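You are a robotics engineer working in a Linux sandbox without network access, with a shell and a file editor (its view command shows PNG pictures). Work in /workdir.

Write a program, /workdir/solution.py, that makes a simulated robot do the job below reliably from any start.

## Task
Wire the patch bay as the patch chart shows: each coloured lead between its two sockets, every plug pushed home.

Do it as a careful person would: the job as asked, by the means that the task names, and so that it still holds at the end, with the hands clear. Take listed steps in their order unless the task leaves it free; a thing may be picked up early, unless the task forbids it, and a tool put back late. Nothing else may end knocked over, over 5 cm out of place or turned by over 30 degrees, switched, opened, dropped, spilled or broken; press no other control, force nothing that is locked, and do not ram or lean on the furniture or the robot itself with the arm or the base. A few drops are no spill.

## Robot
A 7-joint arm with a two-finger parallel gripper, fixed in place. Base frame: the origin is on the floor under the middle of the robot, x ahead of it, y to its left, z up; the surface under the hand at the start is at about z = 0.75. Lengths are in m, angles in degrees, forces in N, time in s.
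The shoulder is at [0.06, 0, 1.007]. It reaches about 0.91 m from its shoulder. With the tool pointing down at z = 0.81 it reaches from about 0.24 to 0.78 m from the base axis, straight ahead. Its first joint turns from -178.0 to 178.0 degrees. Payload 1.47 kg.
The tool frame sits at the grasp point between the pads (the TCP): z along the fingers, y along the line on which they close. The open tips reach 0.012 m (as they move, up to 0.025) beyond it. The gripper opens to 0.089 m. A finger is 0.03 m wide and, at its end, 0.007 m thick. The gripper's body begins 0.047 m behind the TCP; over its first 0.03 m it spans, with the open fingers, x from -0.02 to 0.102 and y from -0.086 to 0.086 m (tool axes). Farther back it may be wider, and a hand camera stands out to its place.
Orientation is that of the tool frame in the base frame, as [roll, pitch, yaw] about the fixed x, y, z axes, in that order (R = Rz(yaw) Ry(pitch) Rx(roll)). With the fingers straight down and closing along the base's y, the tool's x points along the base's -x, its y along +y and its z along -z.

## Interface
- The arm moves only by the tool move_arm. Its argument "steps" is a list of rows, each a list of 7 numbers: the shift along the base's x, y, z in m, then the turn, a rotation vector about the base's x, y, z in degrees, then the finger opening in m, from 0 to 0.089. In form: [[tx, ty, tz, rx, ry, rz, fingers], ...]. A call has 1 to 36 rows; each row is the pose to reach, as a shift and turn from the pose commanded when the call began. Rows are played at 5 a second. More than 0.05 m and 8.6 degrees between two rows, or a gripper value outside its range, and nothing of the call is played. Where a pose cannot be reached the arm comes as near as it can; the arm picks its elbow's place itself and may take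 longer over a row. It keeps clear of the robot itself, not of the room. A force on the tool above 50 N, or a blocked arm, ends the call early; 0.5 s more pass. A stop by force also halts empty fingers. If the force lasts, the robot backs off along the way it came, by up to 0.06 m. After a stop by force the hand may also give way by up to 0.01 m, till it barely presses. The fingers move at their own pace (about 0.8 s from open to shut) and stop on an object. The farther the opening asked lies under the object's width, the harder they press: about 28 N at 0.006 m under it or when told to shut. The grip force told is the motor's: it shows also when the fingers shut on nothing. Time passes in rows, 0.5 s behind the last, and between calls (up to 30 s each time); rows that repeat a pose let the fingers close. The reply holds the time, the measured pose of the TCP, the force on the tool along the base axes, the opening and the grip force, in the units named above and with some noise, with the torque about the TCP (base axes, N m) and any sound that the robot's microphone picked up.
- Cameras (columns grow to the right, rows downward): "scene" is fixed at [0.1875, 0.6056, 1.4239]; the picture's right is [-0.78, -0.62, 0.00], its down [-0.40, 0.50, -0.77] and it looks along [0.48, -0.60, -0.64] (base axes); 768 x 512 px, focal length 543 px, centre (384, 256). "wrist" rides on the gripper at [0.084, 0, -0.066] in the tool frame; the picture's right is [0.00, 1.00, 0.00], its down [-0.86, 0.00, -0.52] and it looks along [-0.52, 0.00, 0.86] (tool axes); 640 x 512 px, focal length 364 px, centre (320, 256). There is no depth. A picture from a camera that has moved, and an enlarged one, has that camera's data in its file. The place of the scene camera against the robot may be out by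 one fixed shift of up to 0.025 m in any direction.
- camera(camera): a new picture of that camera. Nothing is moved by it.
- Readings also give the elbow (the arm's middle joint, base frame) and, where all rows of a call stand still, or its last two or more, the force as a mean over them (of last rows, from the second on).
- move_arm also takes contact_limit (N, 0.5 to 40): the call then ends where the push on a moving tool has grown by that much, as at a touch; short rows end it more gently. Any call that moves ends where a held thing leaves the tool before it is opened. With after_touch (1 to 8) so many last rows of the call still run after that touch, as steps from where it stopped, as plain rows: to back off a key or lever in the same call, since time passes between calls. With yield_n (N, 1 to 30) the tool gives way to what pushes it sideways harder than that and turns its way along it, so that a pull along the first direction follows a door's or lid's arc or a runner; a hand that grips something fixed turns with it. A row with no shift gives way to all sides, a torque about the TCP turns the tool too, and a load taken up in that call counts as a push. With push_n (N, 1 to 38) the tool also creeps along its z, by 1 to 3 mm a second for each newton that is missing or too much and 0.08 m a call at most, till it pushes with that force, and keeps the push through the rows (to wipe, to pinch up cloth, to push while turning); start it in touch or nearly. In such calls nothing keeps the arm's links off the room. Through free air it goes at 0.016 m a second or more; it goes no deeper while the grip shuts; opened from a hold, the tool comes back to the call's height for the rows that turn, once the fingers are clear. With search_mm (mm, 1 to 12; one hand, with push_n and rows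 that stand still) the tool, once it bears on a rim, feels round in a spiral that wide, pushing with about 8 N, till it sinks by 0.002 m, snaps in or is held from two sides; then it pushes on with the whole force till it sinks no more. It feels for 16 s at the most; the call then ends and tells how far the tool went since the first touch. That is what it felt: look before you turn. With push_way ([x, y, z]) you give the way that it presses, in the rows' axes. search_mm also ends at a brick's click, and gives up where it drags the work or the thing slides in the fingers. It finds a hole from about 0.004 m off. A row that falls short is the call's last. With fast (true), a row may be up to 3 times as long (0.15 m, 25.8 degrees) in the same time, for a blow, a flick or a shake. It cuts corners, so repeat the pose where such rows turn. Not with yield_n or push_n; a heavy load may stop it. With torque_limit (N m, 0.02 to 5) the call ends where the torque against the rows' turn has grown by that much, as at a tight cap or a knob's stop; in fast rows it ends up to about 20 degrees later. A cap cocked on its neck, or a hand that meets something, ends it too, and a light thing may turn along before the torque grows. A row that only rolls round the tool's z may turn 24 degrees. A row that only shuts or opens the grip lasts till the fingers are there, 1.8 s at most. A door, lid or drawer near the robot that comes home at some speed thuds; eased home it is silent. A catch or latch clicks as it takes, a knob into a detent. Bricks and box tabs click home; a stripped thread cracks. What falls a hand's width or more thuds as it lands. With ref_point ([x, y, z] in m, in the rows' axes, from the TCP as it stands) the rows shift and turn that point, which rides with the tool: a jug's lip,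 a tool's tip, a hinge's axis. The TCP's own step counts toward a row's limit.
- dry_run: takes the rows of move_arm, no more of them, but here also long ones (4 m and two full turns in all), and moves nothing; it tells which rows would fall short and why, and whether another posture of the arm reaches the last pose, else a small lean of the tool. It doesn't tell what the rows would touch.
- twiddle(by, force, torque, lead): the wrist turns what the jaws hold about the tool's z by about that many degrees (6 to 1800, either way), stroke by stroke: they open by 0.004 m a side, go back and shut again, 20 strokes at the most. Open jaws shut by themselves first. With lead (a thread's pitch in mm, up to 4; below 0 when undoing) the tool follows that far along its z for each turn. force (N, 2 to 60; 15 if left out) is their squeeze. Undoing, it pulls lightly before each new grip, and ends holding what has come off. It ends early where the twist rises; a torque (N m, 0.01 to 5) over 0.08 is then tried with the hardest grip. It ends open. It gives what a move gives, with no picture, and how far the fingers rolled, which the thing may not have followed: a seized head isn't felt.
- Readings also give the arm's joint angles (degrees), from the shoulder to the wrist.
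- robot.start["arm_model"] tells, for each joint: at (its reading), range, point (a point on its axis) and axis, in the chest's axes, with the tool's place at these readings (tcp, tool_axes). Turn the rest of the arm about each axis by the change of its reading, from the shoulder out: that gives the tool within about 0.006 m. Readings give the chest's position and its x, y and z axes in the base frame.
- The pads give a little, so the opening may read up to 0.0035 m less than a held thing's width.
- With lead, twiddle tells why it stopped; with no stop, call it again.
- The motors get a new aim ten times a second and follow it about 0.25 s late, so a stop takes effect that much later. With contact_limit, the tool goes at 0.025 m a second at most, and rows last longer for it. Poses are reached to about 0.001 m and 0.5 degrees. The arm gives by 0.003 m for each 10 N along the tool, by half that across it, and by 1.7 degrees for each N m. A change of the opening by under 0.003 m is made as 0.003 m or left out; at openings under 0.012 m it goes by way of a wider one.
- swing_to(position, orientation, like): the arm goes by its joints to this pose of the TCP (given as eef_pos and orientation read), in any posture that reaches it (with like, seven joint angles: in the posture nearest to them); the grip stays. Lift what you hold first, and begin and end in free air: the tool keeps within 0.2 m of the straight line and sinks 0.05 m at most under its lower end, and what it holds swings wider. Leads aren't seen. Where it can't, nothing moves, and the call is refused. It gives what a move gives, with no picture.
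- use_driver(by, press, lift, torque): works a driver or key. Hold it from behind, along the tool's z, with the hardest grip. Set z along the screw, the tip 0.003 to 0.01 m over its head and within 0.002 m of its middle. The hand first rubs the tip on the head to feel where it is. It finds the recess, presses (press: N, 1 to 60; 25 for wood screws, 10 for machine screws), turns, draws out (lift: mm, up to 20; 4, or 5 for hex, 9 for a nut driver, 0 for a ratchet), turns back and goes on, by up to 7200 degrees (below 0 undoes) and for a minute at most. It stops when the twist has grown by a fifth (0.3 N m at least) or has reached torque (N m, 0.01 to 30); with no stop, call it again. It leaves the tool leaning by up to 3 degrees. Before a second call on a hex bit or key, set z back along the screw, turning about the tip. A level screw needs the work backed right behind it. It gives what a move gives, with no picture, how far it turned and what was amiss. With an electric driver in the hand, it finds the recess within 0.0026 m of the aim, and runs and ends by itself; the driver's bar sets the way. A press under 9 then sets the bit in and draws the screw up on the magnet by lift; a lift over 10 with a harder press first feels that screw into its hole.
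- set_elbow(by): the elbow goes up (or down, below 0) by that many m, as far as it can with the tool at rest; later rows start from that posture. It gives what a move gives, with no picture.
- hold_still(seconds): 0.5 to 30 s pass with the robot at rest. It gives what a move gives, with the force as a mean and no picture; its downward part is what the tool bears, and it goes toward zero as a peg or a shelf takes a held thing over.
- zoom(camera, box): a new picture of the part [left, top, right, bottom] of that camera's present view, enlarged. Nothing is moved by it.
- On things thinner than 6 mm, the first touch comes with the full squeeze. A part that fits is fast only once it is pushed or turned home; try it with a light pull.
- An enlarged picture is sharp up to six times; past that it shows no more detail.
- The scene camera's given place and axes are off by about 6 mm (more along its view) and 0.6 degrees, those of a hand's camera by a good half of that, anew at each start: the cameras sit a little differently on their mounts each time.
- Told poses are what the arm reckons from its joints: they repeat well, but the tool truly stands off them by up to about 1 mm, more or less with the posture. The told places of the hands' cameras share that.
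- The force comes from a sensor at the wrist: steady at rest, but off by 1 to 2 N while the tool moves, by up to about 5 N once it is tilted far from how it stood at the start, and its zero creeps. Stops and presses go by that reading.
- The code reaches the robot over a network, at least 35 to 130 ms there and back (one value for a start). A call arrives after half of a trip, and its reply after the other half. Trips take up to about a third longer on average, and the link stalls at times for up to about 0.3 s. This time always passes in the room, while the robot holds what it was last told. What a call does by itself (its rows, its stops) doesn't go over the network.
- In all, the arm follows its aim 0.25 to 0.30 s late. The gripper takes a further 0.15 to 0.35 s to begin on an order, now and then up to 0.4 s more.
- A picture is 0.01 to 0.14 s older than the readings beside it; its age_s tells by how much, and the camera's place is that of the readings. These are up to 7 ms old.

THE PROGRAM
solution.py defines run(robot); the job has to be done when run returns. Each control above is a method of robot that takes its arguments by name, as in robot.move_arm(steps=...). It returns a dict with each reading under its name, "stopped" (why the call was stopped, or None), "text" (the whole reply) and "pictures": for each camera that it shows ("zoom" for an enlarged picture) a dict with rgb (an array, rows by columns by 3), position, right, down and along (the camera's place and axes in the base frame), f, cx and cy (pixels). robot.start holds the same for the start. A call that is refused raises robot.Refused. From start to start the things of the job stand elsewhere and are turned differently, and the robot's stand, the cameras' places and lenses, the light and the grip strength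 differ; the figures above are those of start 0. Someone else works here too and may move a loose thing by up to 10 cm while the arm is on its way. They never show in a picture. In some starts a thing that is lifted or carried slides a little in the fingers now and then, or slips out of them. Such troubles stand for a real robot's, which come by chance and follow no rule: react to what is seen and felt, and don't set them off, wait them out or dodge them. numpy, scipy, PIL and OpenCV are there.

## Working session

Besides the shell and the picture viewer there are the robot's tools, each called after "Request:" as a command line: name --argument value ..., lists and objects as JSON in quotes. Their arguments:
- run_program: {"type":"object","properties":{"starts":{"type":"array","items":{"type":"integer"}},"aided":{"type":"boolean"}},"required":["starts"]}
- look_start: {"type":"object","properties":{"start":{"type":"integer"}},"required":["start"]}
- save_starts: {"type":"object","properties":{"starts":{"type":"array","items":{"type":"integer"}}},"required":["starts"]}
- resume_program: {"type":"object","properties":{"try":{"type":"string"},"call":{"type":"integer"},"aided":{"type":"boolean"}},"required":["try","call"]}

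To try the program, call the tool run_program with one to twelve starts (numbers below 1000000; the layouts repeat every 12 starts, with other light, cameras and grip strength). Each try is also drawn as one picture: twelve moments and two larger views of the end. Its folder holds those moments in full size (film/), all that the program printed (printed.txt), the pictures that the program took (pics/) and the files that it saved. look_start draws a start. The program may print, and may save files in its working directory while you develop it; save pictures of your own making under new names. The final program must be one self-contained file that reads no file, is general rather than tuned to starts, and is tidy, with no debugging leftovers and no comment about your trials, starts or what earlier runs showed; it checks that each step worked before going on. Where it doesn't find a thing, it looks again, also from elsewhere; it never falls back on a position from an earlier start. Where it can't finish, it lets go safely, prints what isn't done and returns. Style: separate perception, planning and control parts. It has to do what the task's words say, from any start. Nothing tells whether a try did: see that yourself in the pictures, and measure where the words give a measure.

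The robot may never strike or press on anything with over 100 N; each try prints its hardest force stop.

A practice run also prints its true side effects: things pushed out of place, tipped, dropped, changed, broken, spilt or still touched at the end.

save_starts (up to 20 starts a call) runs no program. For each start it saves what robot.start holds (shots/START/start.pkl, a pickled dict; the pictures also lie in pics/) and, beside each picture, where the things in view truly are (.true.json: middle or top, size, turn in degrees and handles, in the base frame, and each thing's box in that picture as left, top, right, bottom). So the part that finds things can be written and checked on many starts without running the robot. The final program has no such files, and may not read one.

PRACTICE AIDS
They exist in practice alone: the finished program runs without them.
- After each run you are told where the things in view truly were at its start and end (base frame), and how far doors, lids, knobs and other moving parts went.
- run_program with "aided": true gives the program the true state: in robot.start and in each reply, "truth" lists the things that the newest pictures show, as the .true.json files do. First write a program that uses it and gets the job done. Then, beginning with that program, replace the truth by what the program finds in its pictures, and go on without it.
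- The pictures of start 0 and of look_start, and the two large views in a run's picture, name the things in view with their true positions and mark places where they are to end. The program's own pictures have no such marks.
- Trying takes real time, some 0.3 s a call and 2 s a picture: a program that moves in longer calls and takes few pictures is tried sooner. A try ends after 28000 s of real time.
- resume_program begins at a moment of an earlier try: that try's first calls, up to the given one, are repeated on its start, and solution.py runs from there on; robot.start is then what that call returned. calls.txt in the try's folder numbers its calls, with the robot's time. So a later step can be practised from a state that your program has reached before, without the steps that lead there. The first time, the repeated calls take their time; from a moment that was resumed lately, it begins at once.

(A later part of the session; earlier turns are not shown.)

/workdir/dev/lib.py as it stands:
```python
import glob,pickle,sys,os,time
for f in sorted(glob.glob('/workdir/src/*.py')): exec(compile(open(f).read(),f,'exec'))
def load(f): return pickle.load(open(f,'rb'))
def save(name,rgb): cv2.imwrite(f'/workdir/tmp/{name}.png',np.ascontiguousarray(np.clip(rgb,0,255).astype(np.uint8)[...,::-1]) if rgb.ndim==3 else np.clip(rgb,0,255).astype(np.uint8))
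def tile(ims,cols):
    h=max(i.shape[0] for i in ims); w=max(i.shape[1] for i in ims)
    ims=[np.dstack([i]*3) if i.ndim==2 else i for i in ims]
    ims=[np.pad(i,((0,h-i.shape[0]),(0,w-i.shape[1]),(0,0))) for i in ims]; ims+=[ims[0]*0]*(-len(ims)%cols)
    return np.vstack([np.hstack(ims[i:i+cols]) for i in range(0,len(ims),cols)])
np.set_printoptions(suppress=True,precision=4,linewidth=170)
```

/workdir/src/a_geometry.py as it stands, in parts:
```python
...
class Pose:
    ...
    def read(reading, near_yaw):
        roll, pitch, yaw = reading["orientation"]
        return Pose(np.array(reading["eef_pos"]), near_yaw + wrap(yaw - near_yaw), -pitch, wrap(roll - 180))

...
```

Request:
run_program --starts '[12,13,14,15,16,17,18,19,20,21,22,23]' --aided true

```text
start 12: the program ran to its end; ended at 63 s after 37 calls; force stops 0; side effects: none; picture: runs/015_start12/film.png
truly, at the start (base frame, m): green patch lead middle [0.607, 0.322, 0.753]; green plug middle [0.488, 0.347, 0.757], turned -91.0 degrees; green plug middle [0.487, 0.301, 0.757], turned -91.0 degrees; white patch lead middle [0.589, 0.223, 0.753]; white plug middle [0.468, 0.245, 0.757], turned -89.0 degrees; white plug middle [0.469, 0.199, 0.757], turned -89.0 degrees; red patch lead middle [0.81, 0.153, 0.753]; red plug middle [0.695, 0.193, 0.757], turned -98.0 degrees; red plug middle [0.688, 0.148, 0.757], turned -98.0 degrees; blue patch lead middle [0.669, -0.28, 0.753]; blue plug middle [0.549, -0.256, 0.757], turned -90.0 degrees; blue plug middle [0.549, -0.302, 0.757], turned -90.0 degrees; yellow patch lead middle [0.711, -0.361, 0.754]; yellow plug middle [0.592, -0.334, 0.757], turned -92.0 degrees; yellow plug middle [0.591, -0.38, 0.757], turned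 -92.0 degrees; purple patch lead middle [0.589, -0.38, 0.753]
truly, at the end (base frame, m): green patch lead middle [0.607, 0.322, 0.753]; green plug middle [0.488, 0.347, 0.757], turned -91.0 degrees; green plug middle [0.487, 0.301, 0.757], turned -91.0 degrees; white patch lead middle [0.589, 0.223, 0.753]; white plug middle [0.468, 0.245, 0.757], turned -89.0 degrees; white plug middle [0.469, 0.199, 0.757], turned -89.0 degrees; red patch lead middle [0.81, 0.153, 0.753]; red plug middle [0.695, 0.193, 0.757], turned -98.0 degrees; red plug middle [0.688, 0.148, 0.757], turned -98.0 degrees; blue patch lead middle [0.669, -0.28, 0.753]; blue plug middle [0.549, -0.256, 0.757], turned -90.0 degrees; blue plug middle [0.549, -0.302, 0.757], turned -90.0 degrees; yellow plug middle [0.592, -0.334, 0.757], turned -92.0 degrees; yellow plug middle [0.591, -0.38, 0.757], turned -92.0 degrees; purple patch lead middle [0.589, -0.38, 0.753]; purple plug middle [0.467, -0.376, 0.757], turned -81.0 degrees
(90, -35) [0.4, 0.31, 0.13] [-20.3, 13.2, 38.1, 110.0, -42.4, 76.9, -55.4]
(165, -40) [0.01, 0.33, 0.27] [-24.0, -11.9, 21.0, 147.5, -42.5, 6.1, -126.3]
(0, 30) [-0.16, 0.11, 0.23] [-30.5, -12.2, 31.7, 143.4, 18.6, 17.7, -14.1]

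start 13: the program ran to its end; ended at 63 s after 37 calls; force stops 0; side effects: none; picture: runs/015_start13/film.png
truly, at the start (base frame, m): green patch lead middle [0.55, 0.426, 0.753]; green plug middle [0.435, 0.385, 0.757], turned -60.0 degrees; green plug middle [0.458, 0.346, 0.757], turned -60.0 degrees; white patch lead middle [0.765, 0.256, 0.753]; white plug middle [0.653, 0.304, 0.757], turned -102.0 degrees; white plug middle [0.643, 0.259, 0.757], turned -102.0 degrees; red patch lead middle [0.518, 0.136, 0.753]; red plug middle [0.411, 0.134, 0.757], turned -97.0 degrees; red plug middle [0.405, 0.089, 0.757], turned -97.0 degrees; blue patch lead middle [0.697, -0.282, 0.753]; blue plug middle [0.58, -0.246, 0.757], turned -97.0 degrees; blue plug middle [0.575, -0.291, 0.757], turned -97.0 degrees; yellow patch lead middle [0.569, -0.403, 0.753]; yellow plug middle [0.471, -0.333, 0.757], turned -118.0 degrees; yellow plug middle [0.449, -0.374, 0.757], turned -118.0 degrees; purple patch lead middle [0.724, -0.445, 0.753]
truly, at the end (base frame, m): green patch lead middle [0.55, 0.426, 0.753]; green plug middle [0.435, 0.385, 0.757], turned -60.0 degrees; green plug middle [0.458, 0.346, 0.757], turned -60.0 degrees; white patch lead middle [0.765, 0.256, 0.753]; white plug middle [0.643, 0.259, 0.757], turned -102.0 degrees; red patch lead middle [0.518, 0.136, 0.753]; red plug middle [0.411, 0.134, 0.757], turned -97.0 degrees; blue patch lead middle [0.697, -0.282, 0.753]; blue plug middle [0.58, -0.246, 0.757], turned -97.0 degrees; blue plug middle [0.575, -0.291, 0.757], turned -97.0 degrees; yellow patch lead middle [0.569, -0.403, 0.753]; yellow plug middle [0.471, -0.333, 0.757], turned -118.0 degrees;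 yellow plug middle [0.449, -0.374, 0.757], turned -118.0 degrees; purple patch lead middle [0.724, -0.445, 0.753]; purple plug middle [0.603, -0.458, 0.757], turned -73.0 degrees; purple plug middle [0.616, -0.502, 0.757], turned -73.0 degrees
(90, -35) [-0.07, -0.27, -0.16] [130.9, -67.1, -78.6, 105.9, -85.0, 123.4, -36.8]
(165, -40) [-0.46, 0.12, -0.59] [95.9, -85.3, -69.1, 143.3, -109.2, 88.3, -105.6]
(0, 30) [-0.4, 0.05, -0.57] [95.3, -86.4, -68.2, 136.3, -95.5, 84.3, 53.0]

start 14: the program ran to its end; ended at 60 s after 37 calls; force stops 0; side effects: none; picture: runs/015_start14/film.png
truly, at the start (base frame, m): green patch lead middle [0.526, 0.388, 0.753]; green plug middle [0.427, 0.419, 0.757], turned -119.0 degrees; green plug middle [0.405, 0.379, 0.757], turned -119.0 degrees; white patch lead middle [0.782, 0.339, 0.753]; white plug middle [0.67, 0.387, 0.757], turned -104.0 degrees; white plug middle [0.659, 0.343, 0.757], turned -104.0 degrees; red patch lead middle [0.592, 0.354, 0.753]; red plug middle [0.478, 0.308, 0.757], turned -57.0 degrees; red plug middle [0.503, 0.27, 0.757], turned -57.0 degrees; blue patch lead middle [0.691, -0.164, 0.753]; blue plug middle [0.571, -0.142, 0.757], turned -90.0 degrees; blue plug middle [0.572, -0.188, 0.757], turned -90.0 degrees; yellow patch lead middle [0.654, -0.278, 0.753]; yellow plug middle [0.535, -0.252, 0.757], turned -91.0 degrees; yellow plug middle [0.534, -0.298, 0.757], turned -91.0 degrees; purple patch lead middle [0.754, -0.283, 0.756]
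truly, at the end (base frame, m): green patch lead middle [0.526, 0.388, 0.753]; green plug middle [0.427, 0.419, 0.757], turned -119.0 degrees; green plug middle [0.405, 0.379, 0.757], turned -119.0 degrees; white patch lead middle [0.782, 0.339, 0.753]; white plug middle [0.67, 0.387, 0.757], turned -104.0 degrees; white plug middle [0.659, 0.343, 0.757], turned -104.0 degrees; red patch lead middle [0.592, 0.354, 0.753]; red plug middle [0.478, 0.308, 0.757], turned -57.0 degrees; red plug middle [0.503, 0.27, 0.757], turned -57.0 degrees; blue patch lead middle [0.691, -0.164, 0.753]; blue plug middle [0.571, -0.142, 0.757], turned -90.0 degrees; blue plug middle [0.572, -0.188, 0.757], turned -90.0 degrees; yellow patch lead middle [0.654, -0.278, 0.753]; yellow plug middle [0.535, -0.252, 0.757], turned -91.0 degrees; purple patch lead middle [0.754, -0.283, 0.756]; purple plug middle [0.639, -0.325, 0.757], turned -61.0 degrees
SHORT Pose(position=array([0.57965658, 0.4391598 , 0.8832666 ]), yaw=np.float64(-30.0), pitch=np.float64(35.0), roll=np.float64(0.0))
(90, -35) [-0.03, -0.15, -0.11] [131.4, -67.8, -78.4, 105.4, -85.7, 124.3, -36.7]
(165, -40) [0.14, 0.08, -0.06] [95.8, -85.5, -69.1, 143.4, -109.4, 88.2, -105.5]
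(0, 30) [-0.08, -0.01, 0.07] [95.3, -86.6, -68.1, 136.4, -95.6, 84.4, 53.2]

start 15: the program ran to its end; ended at 61 s after 37 calls; force stops 0; side effects: none; picture: runs/015_start15/film.png
truly, at the start (base frame, m): green patch lead middle [0.539, 0.253, 0.756]; green plug middle [0.452, 0.337, 0.757], turned -123.0 degrees; green plug middle [0.424, 0.297, 0.757], turned -122.0 degrees; white patch lead middle [0.514, 0.224, 0.755]; white plug middle [0.398, 0.183, 0.757], turned -58.0 degrees; white plug middle [0.422, 0.144, 0.757], turned -61.0 degrees; red patch lead middle [0.707, 0.158, 0.753]; red plug middle [0.589, 0.189, 0.757], turned -94.0 degrees; red plug middle [0.586, 0.144, 0.757], turned -94.0 degrees; blue patch lead middle [0.535, -0.198, 0.753]; blue plug middle [0.426, -0.143, 0.757], turned -106.0 degrees; blue plug middle [0.414, -0.188, 0.757], turned -106.0 degrees; yellow patch lead middle [0.743, -0.328, 0.753]; yellow plug middle [0.622, -0.337, 0.757], turned -75.0 degrees; yellow plug middle [0.634, -0.382, 0.757], turned -75.0 degrees; purple patch lead middle [0.633, -0.527, 0.753]
truly, at the end (base frame, m): green patch lead middle [0.539, 0.253, 0.756]; green plug middle [0.452, 0.337, 0.757], turned -123.0 degrees; green plug middle [0.424, 0.297, 0.757], turned -122.0 degrees; white patch lead middle [0.514, 0.224, 0.755]; white plug middle [0.398, 0.183, 0.757], turned -58.0 degrees; white plug middle [0.422, 0.144, 0.757], turned -61.0 degrees; red patch lead middle [0.707, 0.158, 0.753]; red plug middle [0.589, 0.189, 0.757], turned -94.0 degrees; red plug middle [0.586, 0.144, 0.757], turned -94.0 degrees; blue patch lead middle [0.535, -0.198, 0.753]; blue plug middle [0.426, -0.143, 0.757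], turned -106.0 degrees; blue plug middle [0.414, -0.188, 0.757], turned -106.0 degrees; yellow patch lead middle [0.743, -0.328, 0.753]; yellow plug middle [0.622, -0.337, 0.757], turned -75.0 degrees; yellow plug middle [0.634, -0.382, 0.757], turned -75.0 degrees; purple patch lead middle [0.633, -0.527, 0.753]
SHORT Pose(position=array([0.30765658, 0.1308402 , 0.8832666 ]), yaw=np.float64(30.0), pitch=np.float64(35.0), roll=np.float64(0.0))
(90, -35) [2.37, -1.07, 0.0] [-50.6, 41.0, 84.5, 106.7, -66.3, 100.2, -42.5]
(165, -40) [0.13, -0.29, 2.76] [-93.0, 61.4, 108.3, 142.4, -99.2, 65.1, -101.0]
(0, 30) [-0.34, 0.09, 2.08] [-102.8, 38.6, 106.2, 137.8, -66.4, 38.6, 45.8]

start 16: the program ran to its end; ended at 62 s after 37 calls; force stops 0; side effects: none; picture: runs/015_start16/film.png
truly, at the start (base frame, m): green patch lead middle [0.528, 0.325, 0.753]; green plug middle [0.419, 0.271, 0.757], turned -53.0 degrees; green plug middle [0.447, 0.234, 0.757], turned -53.0 degrees; white patch lead middle [0.734, 0.291, 0.753]; white plug middle [0.615, 0.317, 0.757], turned -91.0 degrees; white plug middle [0.614, 0.271, 0.757], turned -91.0 degrees; red patch lead middle [0.76, 0.185, 0.753]; red plug middle [0.66, 0.219, 0.757], turned -86.0 degrees; red plug middle [0.663, 0.173, 0.757], turned -86.0 degrees; blue patch lead middle [0.759, -0.23, 0.753]; blue plug middle [0.643, -0.267, 0.757], turned -62.0 degrees; blue plug middle [0.665, -0.307, 0.757], turned -62.0 degrees; yellow patch lead middle [0.627, -0.37, 0.753]; yellow plug middle [0.527, -0.3, 0.757], turned -114.0 degrees; yellow plug middle [0.508, -0.342, 0.757], turned -114.0 degrees; purple patch lead middle [0.621, -0.452, 0.753]
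truly, at the end (base frame, m): green patch lead middle [0.528, 0.325, 0.753]; green plug middle [0.419, 0.271, 0.757], turned -53.0 degrees; green plug middle [0.447, 0.234, 0.757], turned -53.0 degrees; white patch lead middle [0.734, 0.291, 0.753]; white plug middle [0.614, 0.271, 0.757], turned -91.0 degrees; red patch lead middle [0.76, 0.185, 0.753]; red plug middle [0.66, 0.219, 0.757], turned -86.0 degrees; red plug middle [0.663, 0.173, 0.757], turned -86.0 degrees; blue patch lead middle [0.759, -0.23, 0.753]; blue plug middle [0.643, -0.267, 0.757], turned -62.0 degrees; blue plug middle [0.665, -0.307, 0.757], turned -62.0 degrees; yellow patch lead middle [0.627, -0.37, 0.753]; yellow plug middle [0.527, -0.3, 0.757], turned -114.0 degrees; yellow plug middle [0.508, -0.342, 0.757], turned -114.0 degrees; purple patch lead middle [0.621, -0.452, 0.753]; purple plug middle [0.502, -0.421, 0.757], turned -94.0 degrees
(90, -35) [-0.26, -0.17, 0.28] [130.7, -63.8, -80.8, 105.4, -82.5, 120.7, -37.2]
(165, -40) [-0.27, 0.34, 0.19] [94.4, -82.4, -69.6, 143.3, -107.7, 84.8, -105.1]
(0, 30) [-0.39, 0.31, 0.14] [92.9, -81.1, -69.8, 136.5, -92.9, 78.2, 53.0]

start 17: the program ran to its end; ended at 61 s after 37 calls; force stops 0; side effects: none; picture: runs/015_start17/film.png
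truly, at the start (base frame, m): green patch lead middle [0.536, 0.313, 0.753]; green plug middle [0.421, 0.272, 0.757], turned -60.0 degrees; green plug middle [0.444, 0.232, 0.757], turned -60.0 degrees; white patch lead middle [0.756, 0.281, 0.753]; white plug middle [0.635, 0.295, 0.757], turned -86.0 degrees; white plug middle [0.638, 0.249, 0.757], turned -86.0 degrees; red patch lead middle [0.671, 0.17, 0.753]; red plug middle [0.554, 0.205, 0.757], turned -96.0 degrees; red plug middle [0.55, 0.16, 0.757], turned -96.0 degrees; blue patch lead middle [0.771, -0.27, 0.753]; blue plug middle [0.649, -0.266, 0.757], turned -81.0 degrees; blue plug middle [0.657, -0.312, 0.757], turned -81.0 degrees; yellow patch lead middle [0.591, -0.312, 0.753]; yellow plug middle [0.483, -0.252, 0.757], turned -92.0 degrees; yellow plug middle [0.481, -0.297, 0.757], turned -92.0 degrees; purple patch lead middle [0.648, -0.498, 0.753]
truly, at the end (base frame, m): green patch lead middle [0.536, 0.313, 0.753]; green plug middle [0.421, 0.272, 0.757], turned -60.0 degrees; green plug middle [0.444, 0.232, 0.757], turned -60.0 degrees; white patch lead middle [0.756, 0.281, 0.753]; white plug middle [0.635, 0.295, 0.757], turned -86.0 degrees; white plug middle [0.638, 0.249, 0.757], turned -86.0 degrees; red patch lead middle [0.671, 0.17, 0.753]; red plug middle [0.554, 0.205, 0.757], turned -96.0 degrees; red plug middle [0.55, 0.16, 0.757], turned -96.0 degrees; blue patch lead middle [0.771, -0.27, 0.753]; blue plug middle [0.649, -0.266, 0.757], turned -81.0 degrees; yellow patch lead middle [0.591, -0.312, 0.753]; yellow plug middle [0.483, -0.252, 0.757], turned -92.0 degrees; purple patch lead middle [0.648, -0.498, 0.753]; purple plug middle [0.528, -0.479, 0.757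], turned -88.0 degrees; purple plug middle [0.53, -0.525, 0.757], turned -88.0 degrees
(90, -35) [-0.93, -0.48, 0.69] [12.0, 10.6, 2.9, 110.7, -36.2, 72.9, -59.7]
(165, -40) [-0.18, 0.69, 0.37] [5.7, -10.7, -9.1, 145.2, -58.5, 10.5, -114.1]
(0, 30) [0.2, 0.73, 0.1] [-0.4, -10.4, 0.4, 143.7, 0.5, 16.7, -0.6]

start 18: the program ran to its end; ended at 61 s after 37 calls; force stops 0; side effects: none; picture: runs/015_start18/film.png
truly, at the start (base frame, m): green patch lead middle [0.717, 0.452, 0.753]; green plug middle [0.599, 0.42, 0.757], turned -64.0 degrees; green plug middle [0.62, 0.378, 0.757], turned -64.0 degrees; white patch lead middle [0.56, 0.287, 0.755]; white plug middle [0.445, 0.292, 0.759], turned 79.0 degrees; white plug middle [0.445, 0.252, 0.757], turned 113.0 degrees; red patch lead middle [0.562, 0.211, 0.753]; red plug middle [0.446, 0.171, 0.757], turned -62.0 degrees; red plug middle [0.467, 0.137, 0.757], turned -63.0 degrees; blue patch lead middle [0.6, -0.25, 0.753]; blue plug middle [0.48, -0.224, 0.757], turned -88.0 degrees; blue plug middle [0.481, -0.27, 0.757], turned -88.0 degrees; yellow patch lead middle [0.651, -0.407, 0.753]; yellow plug middle [0.55, -0.339, 0.757], turned -114.0 degrees; yellow plug middle [0.532, -0.381, 0.757], turned -111.0 degrees; purple patch lead middle [0.719, -0.474, 0.757]
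truly, at the end (base frame, m): green patch lead middle [0.717, 0.452, 0.753]; green plug middle [0.599, 0.42, 0.757], turned -64.0 degrees; green plug middle [0.62, 0.378, 0.757], turned -64.0 degrees; white patch lead middle [0.56, 0.287, 0.755]; white plug middle [0.445, 0.292, 0.759], turned 79.0 degrees; white plug middle [0.445, 0.252, 0.757], turned 113.0 degrees; red patch lead middle [0.562, 0.211, 0.753]; red plug middle [0.446, 0.171, 0.757], turned -62.0 degrees; red plug middle [0.467, 0.137, 0.757], turned -63.0 degrees; blue patch lead middle [0.6, -0.25, 0.753]; blue plug middle [0.48, -0.224, 0.757], turned -88.0 degrees; blue plug middle [0.481, -0.27, 0.757], turned -88.0 degrees; yellow patch lead middle [0.651, -0.407, 0.753]; yellow plug middle [0.55, -0.339, 0.757], turned -114.0 degrees; yellow plug middle [0.532, -0.381, 0.757], turned -111.0 degrees; patch bay middle [0.637, -0.063, 0.777], turned -90.0 degrees
(90, -35) [0.12, 0.17, 0.17] [-18.4, 13.1, 36.1, 109.8, -42.1, 76.7, -55.8]
(165, -40) [-0.14, 0.16, 0.42] [-23.2, -11.7, 20.3, 147.2, -42.9, 6.5, -125.7]
(0, 30) [-0.01, -0.03, 0.35] [-26.0, -11.6, 27.1, 143.5, 14.9, 17.4, -11.2]

start 19: the program ran to its end; ended at 60 s after 37 calls; force stops 0; side effects: none; picture: runs/015_start19/film.png
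truly, at the start (base frame, m): green patch lead middle [0.524, 0.421, 0.753]; green plug middle [0.408, 0.4, 0.757], turned -77.0 degrees; green plug middle [0.418, 0.356, 0.757], turned -77.0 degrees; white patch lead middle [0.69, 0.379, 0.753]; white plug middle [0.57, 0.404, 0.757], turned -91.0 degrees; white plug middle [0.569, 0.358, 0.757], turned -91.0 degrees; red patch lead middle [0.592, 0.278, 0.753]; red plug middle [0.47, 0.29, 0.757], turned -85.0 degrees; red plug middle [0.474, 0.244, 0.757], turned -85.0 degrees; blue patch lead middle [0.749, -0.177, 0.753]; blue plug middle [0.649, -0.155, 0.757], turned -94.0 degrees; blue plug middle [0.646, -0.201, 0.757], turned -94.0 degrees; yellow patch lead middle [0.601, -0.242, 0.753]; yellow plug middle [0.479, -0.242, 0.757], turned -78.0 degrees; yellow plug middle [0.488, -0.287, 0.757], turned -78.0 degrees; purple patch lead middle [0.703, -0.385, 0.753]
truly, at the end (base frame, m): green patch lead middle [0.524, 0.421, 0.753]; green plug middle [0.408, 0.4, 0.757], turned -77.0 degrees; green plug middle [0.418, 0.356, 0.757], turned -77.0 degrees; white patch lead middle [0.69, 0.379, 0.753]; red patch lead middle [0.592, 0.278, 0.753]; red plug middle [0.474, 0.244, 0.757], turned -85.0 degrees; blue patch lead middle [0.749, -0.177, 0.753]; blue plug middle [0.649, -0.155, 0.757], turned -94.0 degrees; blue plug middle [0.646, -0.201, 0.757], turned -94.0 degrees; yellow patch lead middle [0.601, -0.242, 0.753]; yellow plug middle [0.479, -0.242, 0.757], turned -78.0 degrees; yellow plug middle [0.488, -0.287, 0.757], turned -78.0 degrees; purple patch lead middle [0.703, -0.385, 0.753]; purple plug middle [0.602, -0.317, 0.757], turned -113.0 degrees; purple plug middle [0.584, -0.359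, 0.757], turned -113.0 degrees; patch bay middle [0.551, 0.048, 0.777], turned -92.0 degrees
SHORT Pose(position=array([0.47965658, 0.4561598 , 0.8832666 ]), yaw=np.float64(-30.0), pitch=np.float64(35.0), roll=np.float64(0.0))
(90, -35) [-0.53, 0.71, -0.07] [131.3, -69.2, -77.3, 105.4, -86.5, 125.2, -36.8]
(165, -40) [-0.94, -0.54, -0.08] [96.4, -86.6, -68.7, 142.9, -109.1, 89.4, -106.8]
(0, 30) [-0.49, -1.05, -0.18] [95.7, -89.1, -67.7, 136.7, -97.1, 85.7, 52.4]

start 20: the program ran to its end; ended at 63 s after 37 calls; force stops 0; side effects: none; picture: runs/015_start20/film.png
truly, at the start (base frame, m): green patch lead middle [0.61, 0.433, 0.753]; green plug middle [0.509, 0.365, 0.757], turned -67.0 degrees; white patch lead middle [0.579, 0.26, 0.753]; white plug middle [0.458, 0.28, 0.757], turned -88.0 degrees; white plug middle [0.46, 0.234, 0.757], turned -88.0 degrees; red patch lead middle [0.697, 0.204, 0.753]; red plug middle [0.575, 0.199, 0.757], turned -77.0 degrees; red plug middle [0.585, 0.154, 0.757], turned -77.0 degrees; blue patch lead middle [0.644, -0.244, 0.753]; blue plug middle [0.523, -0.255, 0.757], turned -74.0 degrees; blue plug middle [0.536, -0.299, 0.757], turned -74.0 degrees; yellow patch lead middle [0.694, -0.349, 0.753]; yellow plug middle [0.572, -0.346, 0.757], turned -81.0 degrees; yellow plug middle [0.579, -0.391, 0.757], turned -81.0 degrees; purple patch lead middle [0.702, -0.422, 0.753]; purple plug middle [0.582, -0.446, 0.757], turned -68.0 degrees
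truly, at the end (base frame, m): white patch lead middle [0.579, 0.26, 0.753]; white plug middle [0.46, 0.234, 0.757], turned -88.0 degrees; red patch lead middle [0.697, 0.204, 0.753]; red plug middle [0.575, 0.199, 0.757], turned -77.0 degrees; red plug middle [0.585, 0.154, 0.757], turned -77.0 degrees; blue patch lead middle [0.644, -0.244, 0.753]; blue plug middle [0.523, -0.255, 0.757], turned -74.0 degrees; blue plug middle [0.536, -0.299, 0.757], turned -74.0 degrees; yellow patch lead middle [0.694, -0.349, 0.753]; yellow plug middle [0.572, -0.346, 0.757], turned -81.0 degrees; yellow plug middle [0.579, -0.391, 0.757], turned -81.0 degrees; purple patch lead middle [0.702, -0.422, 0.753]; purple plug middle [0.582, -0.446, 0.757], turned -68.0 degrees; purple plug middle [0.599, -0.489, 0.757], turned -68.0 degrees; patch bay middle [0.539, -0.053, 0.777], turned -88.0 degrees; patch chart middle [0.867, -0.109, 0.883], turned -85.0 degrees
(90, -35) [0.21, 0.11, 0.1] [131.0, -66.1, -79.3, 105.5, -84.3, 122.7, -36.7]
(165, -40) [-0.19, 0.37, 0.35] [95.6, -84.9, -69.2, 143.3, -108.9, 87.4, -105.6]
(0, 30) [-0.06, 0.19, 0.16] [94.5, -85.0, -68.6, 136.5, -94.8, 82.4, 53.0]

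start 21: the program ran to its end; ended at 65 s after 37 calls; force stops 0; side effects: none; picture: runs/015_start21/film.png
truly, at the start (base frame, m): green patch lead middle [0.7, 0.326, 0.753]; green plug middle [0.58, 0.303, 0.757], turned -68.0 degrees; green plug middle [0.598, 0.26, 0.757], turned -68.0 degrees; white patch lead middle [0.648, 0.157, 0.753]; white plug middle [0.536, 0.207, 0.757], turned -103.0 degrees; white plug middle [0.526, 0.162, 0.757], turned -103.0 degrees; red patch lead middle [0.541, -0.031, 0.753]; red plug middle [0.452, 0.052, 0.757], turned -122.0 degrees; red plug middle [0.427, 0.014, 0.757], turned -122.0 degrees; blue patch lead middle [0.523, -0.304, 0.754]; blue plug middle [0.452, -0.245, 0.757], turned -67.0 degrees; blue plug middle [0.47, -0.287, 0.757], turned -67.0 degrees; yellow patch lead middle [0.553, -0.436, 0.753]; yellow plug middle [0.441, -0.387, 0.757], turned -103.0 degrees; yellow plug middle [0.431, -0.432, 0.757], turned -103.0 degrees; purple patch lead middle [0.604, -0.516, 0.753]
truly, at the end (base frame, m): green plug middle [0.598, 0.26, 0.757], turned -68.0 degrees; white patch lead middle [0.648, 0.157, 0.753]; white plug middle [0.536, 0.207, 0.757], turned -103.0 degrees; white plug middle [0.526, 0.162, 0.757], turned -103.0 degrees; red patch lead middle [0.541, -0.031, 0.753]; red plug middle [0.452, 0.052, 0.757], turned -122.0 degrees; red plug middle [0.427, 0.014, 0.757], turned -122.0 degrees; blue patch lead middle [0.523, -0.304, 0.754]; blue plug middle [0.452, -0.245, 0.757], turned -67.0 degrees; blue plug middle [0.47, -0.287, 0.757], turned -67.0 degrees; yellow patch lead middle [0.553, -0.436, 0.753]; yellow plug middle [0.441, -0.387, 0.757], turned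 -103.0 degrees; yellow plug middle [0.431, -0.432, 0.757], turned -103.0 degrees; purple patch lead middle [0.604, -0.516, 0.753]; purple plug middle [0.483, -0.507, 0.757], turned -83.0 degrees; purple plug middle [0.488, -0.553, 0.757], turned -83.0 degrees
(90, -35) [0.14, -0.35, -0.2] [130.3, -62.9, -81.3, 105.7, -82.0, 119.8, -37.2]
(165, -40) [0.19, 0.17, -0.33] [94.5, -81.8, -69.6, 143.0, -107.3, 84.6, -105.1]
(0, 30) [0.45, 0.25, -0.51] [92.8, -79.5, -70.0, 136.1, -91.9, 77.4, 53.2]

start 22: the program ran to its end; ended at 58 s after 37 calls; force stops 0; side effects: none; picture: runs/015_start22/film.png
truly, at the start (base frame, m): green patch lead middle [0.55, 0.406, 0.753]; green plug middle [0.461, 0.49, 0.757], turned -123.0 degrees; green plug middle [0.436, 0.451, 0.757], turned -123.0 degrees; white patch lead middle [0.639, 0.323, 0.754]; white plug middle [0.543, 0.395, 0.757], turned -121.0 degrees; white plug middle [0.52, 0.355, 0.757], turned -121.0 degrees; red patch lead middle [0.735, 0.25, 0.753]; red plug middle [0.617, 0.283, 0.757], turned -95.0 degrees; red plug middle [0.613, 0.237, 0.757], turned -95.0 degrees; blue patch lead middle [0.67, -0.164, 0.753]; blue plug middle [0.549, -0.151, 0.757], turned -85.0 degrees; blue plug middle [0.553, -0.197, 0.757], turned -85.0 degrees; yellow patch lead middle [0.568, -0.262, 0.753]; yellow plug middle [0.453, -0.221, 0.757], turned -99.0 degrees; yellow plug middle [0.446, -0.266, 0.757], turned -99.0 degrees; purple patch lead middle [0.786, -0.299, 0.753]
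truly, at the end (base frame, m): green patch lead middle [0.55, 0.406, 0.753]; green plug middle [0.461, 0.49, 0.757], turned -123.0 degrees; green plug middle [0.436, 0.451, 0.757], turned -123.0 degrees; white patch lead middle [0.639, 0.323, 0.754]; white plug middle [0.543, 0.395, 0.757], turned -121.0 degrees; white plug middle [0.52, 0.355, 0.757], turned -121.0 degrees; red patch lead middle [0.735, 0.25, 0.753]; red plug middle [0.617, 0.283, 0.757], turned -95.0 degrees; red plug middle [0.613, 0.237, 0.757], turned -95.0 degrees; blue patch lead middle [0.67, -0.164, 0.753]; blue plug middle [0.549, -0.151, 0.757], turned -85.0 degrees; blue plug middle [0.553, -0.197, 0.757], turned -85.0 degrees; yellow patch lead middle [0.568, -0.262, 0.753]; yellow plug middle [0.453, -0.221, 0.757], turned -99.0 degrees; yellow plug middle [0.446, -0.266, 0.757], turned -99.0 degrees; purple patch lead middle [0.786, -0.299, 0.753]
SHORT Pose(position=array([0.45265658, 0.4471598 , 0.8832666 ]), yaw=np.float64(-30.0), pitch=np.float64(35.0), roll=np.float64(0.0))
(90, -35) [-0.72, 0.62, -0.27] [130.9, -67.2, -78.7, 105.8, -85.2, 123.5, -36.9]
(165, -40) [-0.22, 0.25, -0.58] [95.9, -85.7, -69.0, 143.2, -108.9, 88.3, -106.1]
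(0, 30) [-0.08, 0.14, -0.05] [95.2, -87.1, -68.2, 136.5, -95.7, 84.3, 52.4]

start 23: the program ran to its end; ended at 58 s after 37 calls; force stops 0; side effects: none; picture: runs/015_start23/film.png
truly, at the start (base frame, m): green patch lead middle [0.571, 0.238, 0.753]; green plug middle [0.475, 0.314, 0.757], turned -117.0 degrees; green plug middle [0.454, 0.273, 0.757], turned -117.0 degrees; white patch lead middle [0.734, 0.271, 0.753]; white plug middle [0.629, 0.333, 0.757], turned -110.0 degrees; white plug middle [0.614, 0.29, 0.757], turned -110.0 degrees; red patch lead middle [0.599, 0.084, 0.753]; red plug middle [0.488, 0.136, 0.757], turned -104.0 degrees; red plug middle [0.477, 0.091, 0.757], turned -104.0 degrees; blue patch lead middle [0.822, -0.175, 0.753]; blue plug middle [0.708, -0.217, 0.757], turned -59.0 degrees; blue plug middle [0.732, -0.257, 0.757], turned -59.0 degrees; yellow patch lead middle [0.671, -0.219, 0.753]; yellow plug middle [0.549, -0.224, 0.757], turned -77.0 degrees; yellow plug middle [0.559, -0.269, 0.757], turned -77.0 degrees; purple patch lead middle [0.604, -0.346, 0.753]
truly, at the end (base frame, m): green patch lead middle [0.571, 0.238, 0.753]; green plug middle [0.475, 0.314, 0.757], turned -117.0 degrees; green plug middle [0.454, 0.273, 0.757], turned -117.0 degrees; white patch lead middle [0.734, 0.271, 0.753]; white plug middle [0.629, 0.333, 0.757], turned -110.0 degrees; white plug middle [0.614, 0.29, 0.757], turned -110.0 degrees; red patch lead middle [0.599, 0.084, 0.753]; red plug middle [0.488, 0.136, 0.757], turned -104.0 degrees; red plug middle [0.477, 0.091, 0.757], turned -104.0 degrees; blue patch lead middle [0.822, -0.175, 0.753]; blue plug middle [0.708, -0.217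, 0.757], turned -59.0 degrees; blue plug middle [0.732, -0.257, 0.757], turned -59.0 degrees; yellow patch lead middle [0.671, -0.219, 0.753]; yellow plug middle [0.549, -0.224, 0.757], turned -77.0 degrees; yellow plug middle [0.559, -0.269, 0.757], turned -77.0 degrees; purple patch lead middle [0.604, -0.346, 0.753]
SHORT Pose(position=array([0.54558078, 0.36      , 1.02039838]), yaw=np.float64(0.0), pitch=np.float64(35.0), roll=np.float64(0.0))
SHORT Pose(position=array([0.36336156, 0.36      , 1.03973842]), yaw=np.float64(0.0), pitch=np.float64(25.0), roll=np.float64(0.0))
SHORT Pose(position=array([0.53865658, 0.3851598 , 0.8832666 ]), yaw=np.float64(-30.0), pitch=np.float64(35.0), roll=np.float64(0.0))
(90, -35) [0.0, -0.25, -0.15] [47.7, 62.6, -76.6, 68.3, -154.1, -79.5, 76.5]
(165, -40) [0.22, 0.1, -0.05] [84.5, 20.0, -91.7, 120.1, -152.1, -22.6, -7.5]
(0, 30) [-0.04, -0.04, -0.1] [64.8, 42.2, -95.5, 117.4, -108.9, -55.6, 120.1]
```

```bash
cd /workdir; cat >> dev/lib.py <<'E'
def pics(run):
    run=run if '/' in run else '/workdir/runs/'+run
    meta=load(run+'/meta.pkl'); fs=sorted([f for f in glob.glob(run+'/pics/*.png') if not os.path.basename(f).startswith('000_')],key=lambda f:int(os.path.basename(f).split('_')[0]))
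    if len(fs)!=len(meta): print('count mismatch',len(fs),len(meta))
    for m,f in zip(meta,fs): m['rgb']=cv2.imread(f)[...,::-1]; m['file']=f
    return meta
def scene(run):
    import json
    d=json.load(open(f'/workdir/runs/{run}/pics/000_scene.json')); d['rgb']=cv2.imread(f'/workdir/runs/{run}/pics/000_scene.png')[...,::-1]; return d
E
python3 - <<'E'
exec(open('/workdir/dev/lib.py').read())
save('a',tile([cv2.resize(pics(f'015_start{s}')[6]['rgb'],(480,384),interpolation=cv2.INTER_AREA) for s in range(12,24)],4))
m=pics('015_start18'); save('b',tile([cv2.resize(p['rgb'],(480,384),interpolation=cv2.INTER_AREA) for p in m[:6]+m[7:]],4))
for s in range(12,24):
    m=pics(f'015_start{s}'); print(s,[ {k:t[k] for k in t if k not in('name','box')} for t in m[6]['truth'] if t['name'] in('patch chart',)], [(t['centre'],t['yaw']) for t in m[6]['truth'] if t['name'] in('patch bay',)])
E
```

```text
12 [] []
13 [] []
14 [] []
15 [] []
16 [] []
17 [] []
18 [] []
19 [] []
20 [] []
21 [] []
22 [] []
23 [] []
```

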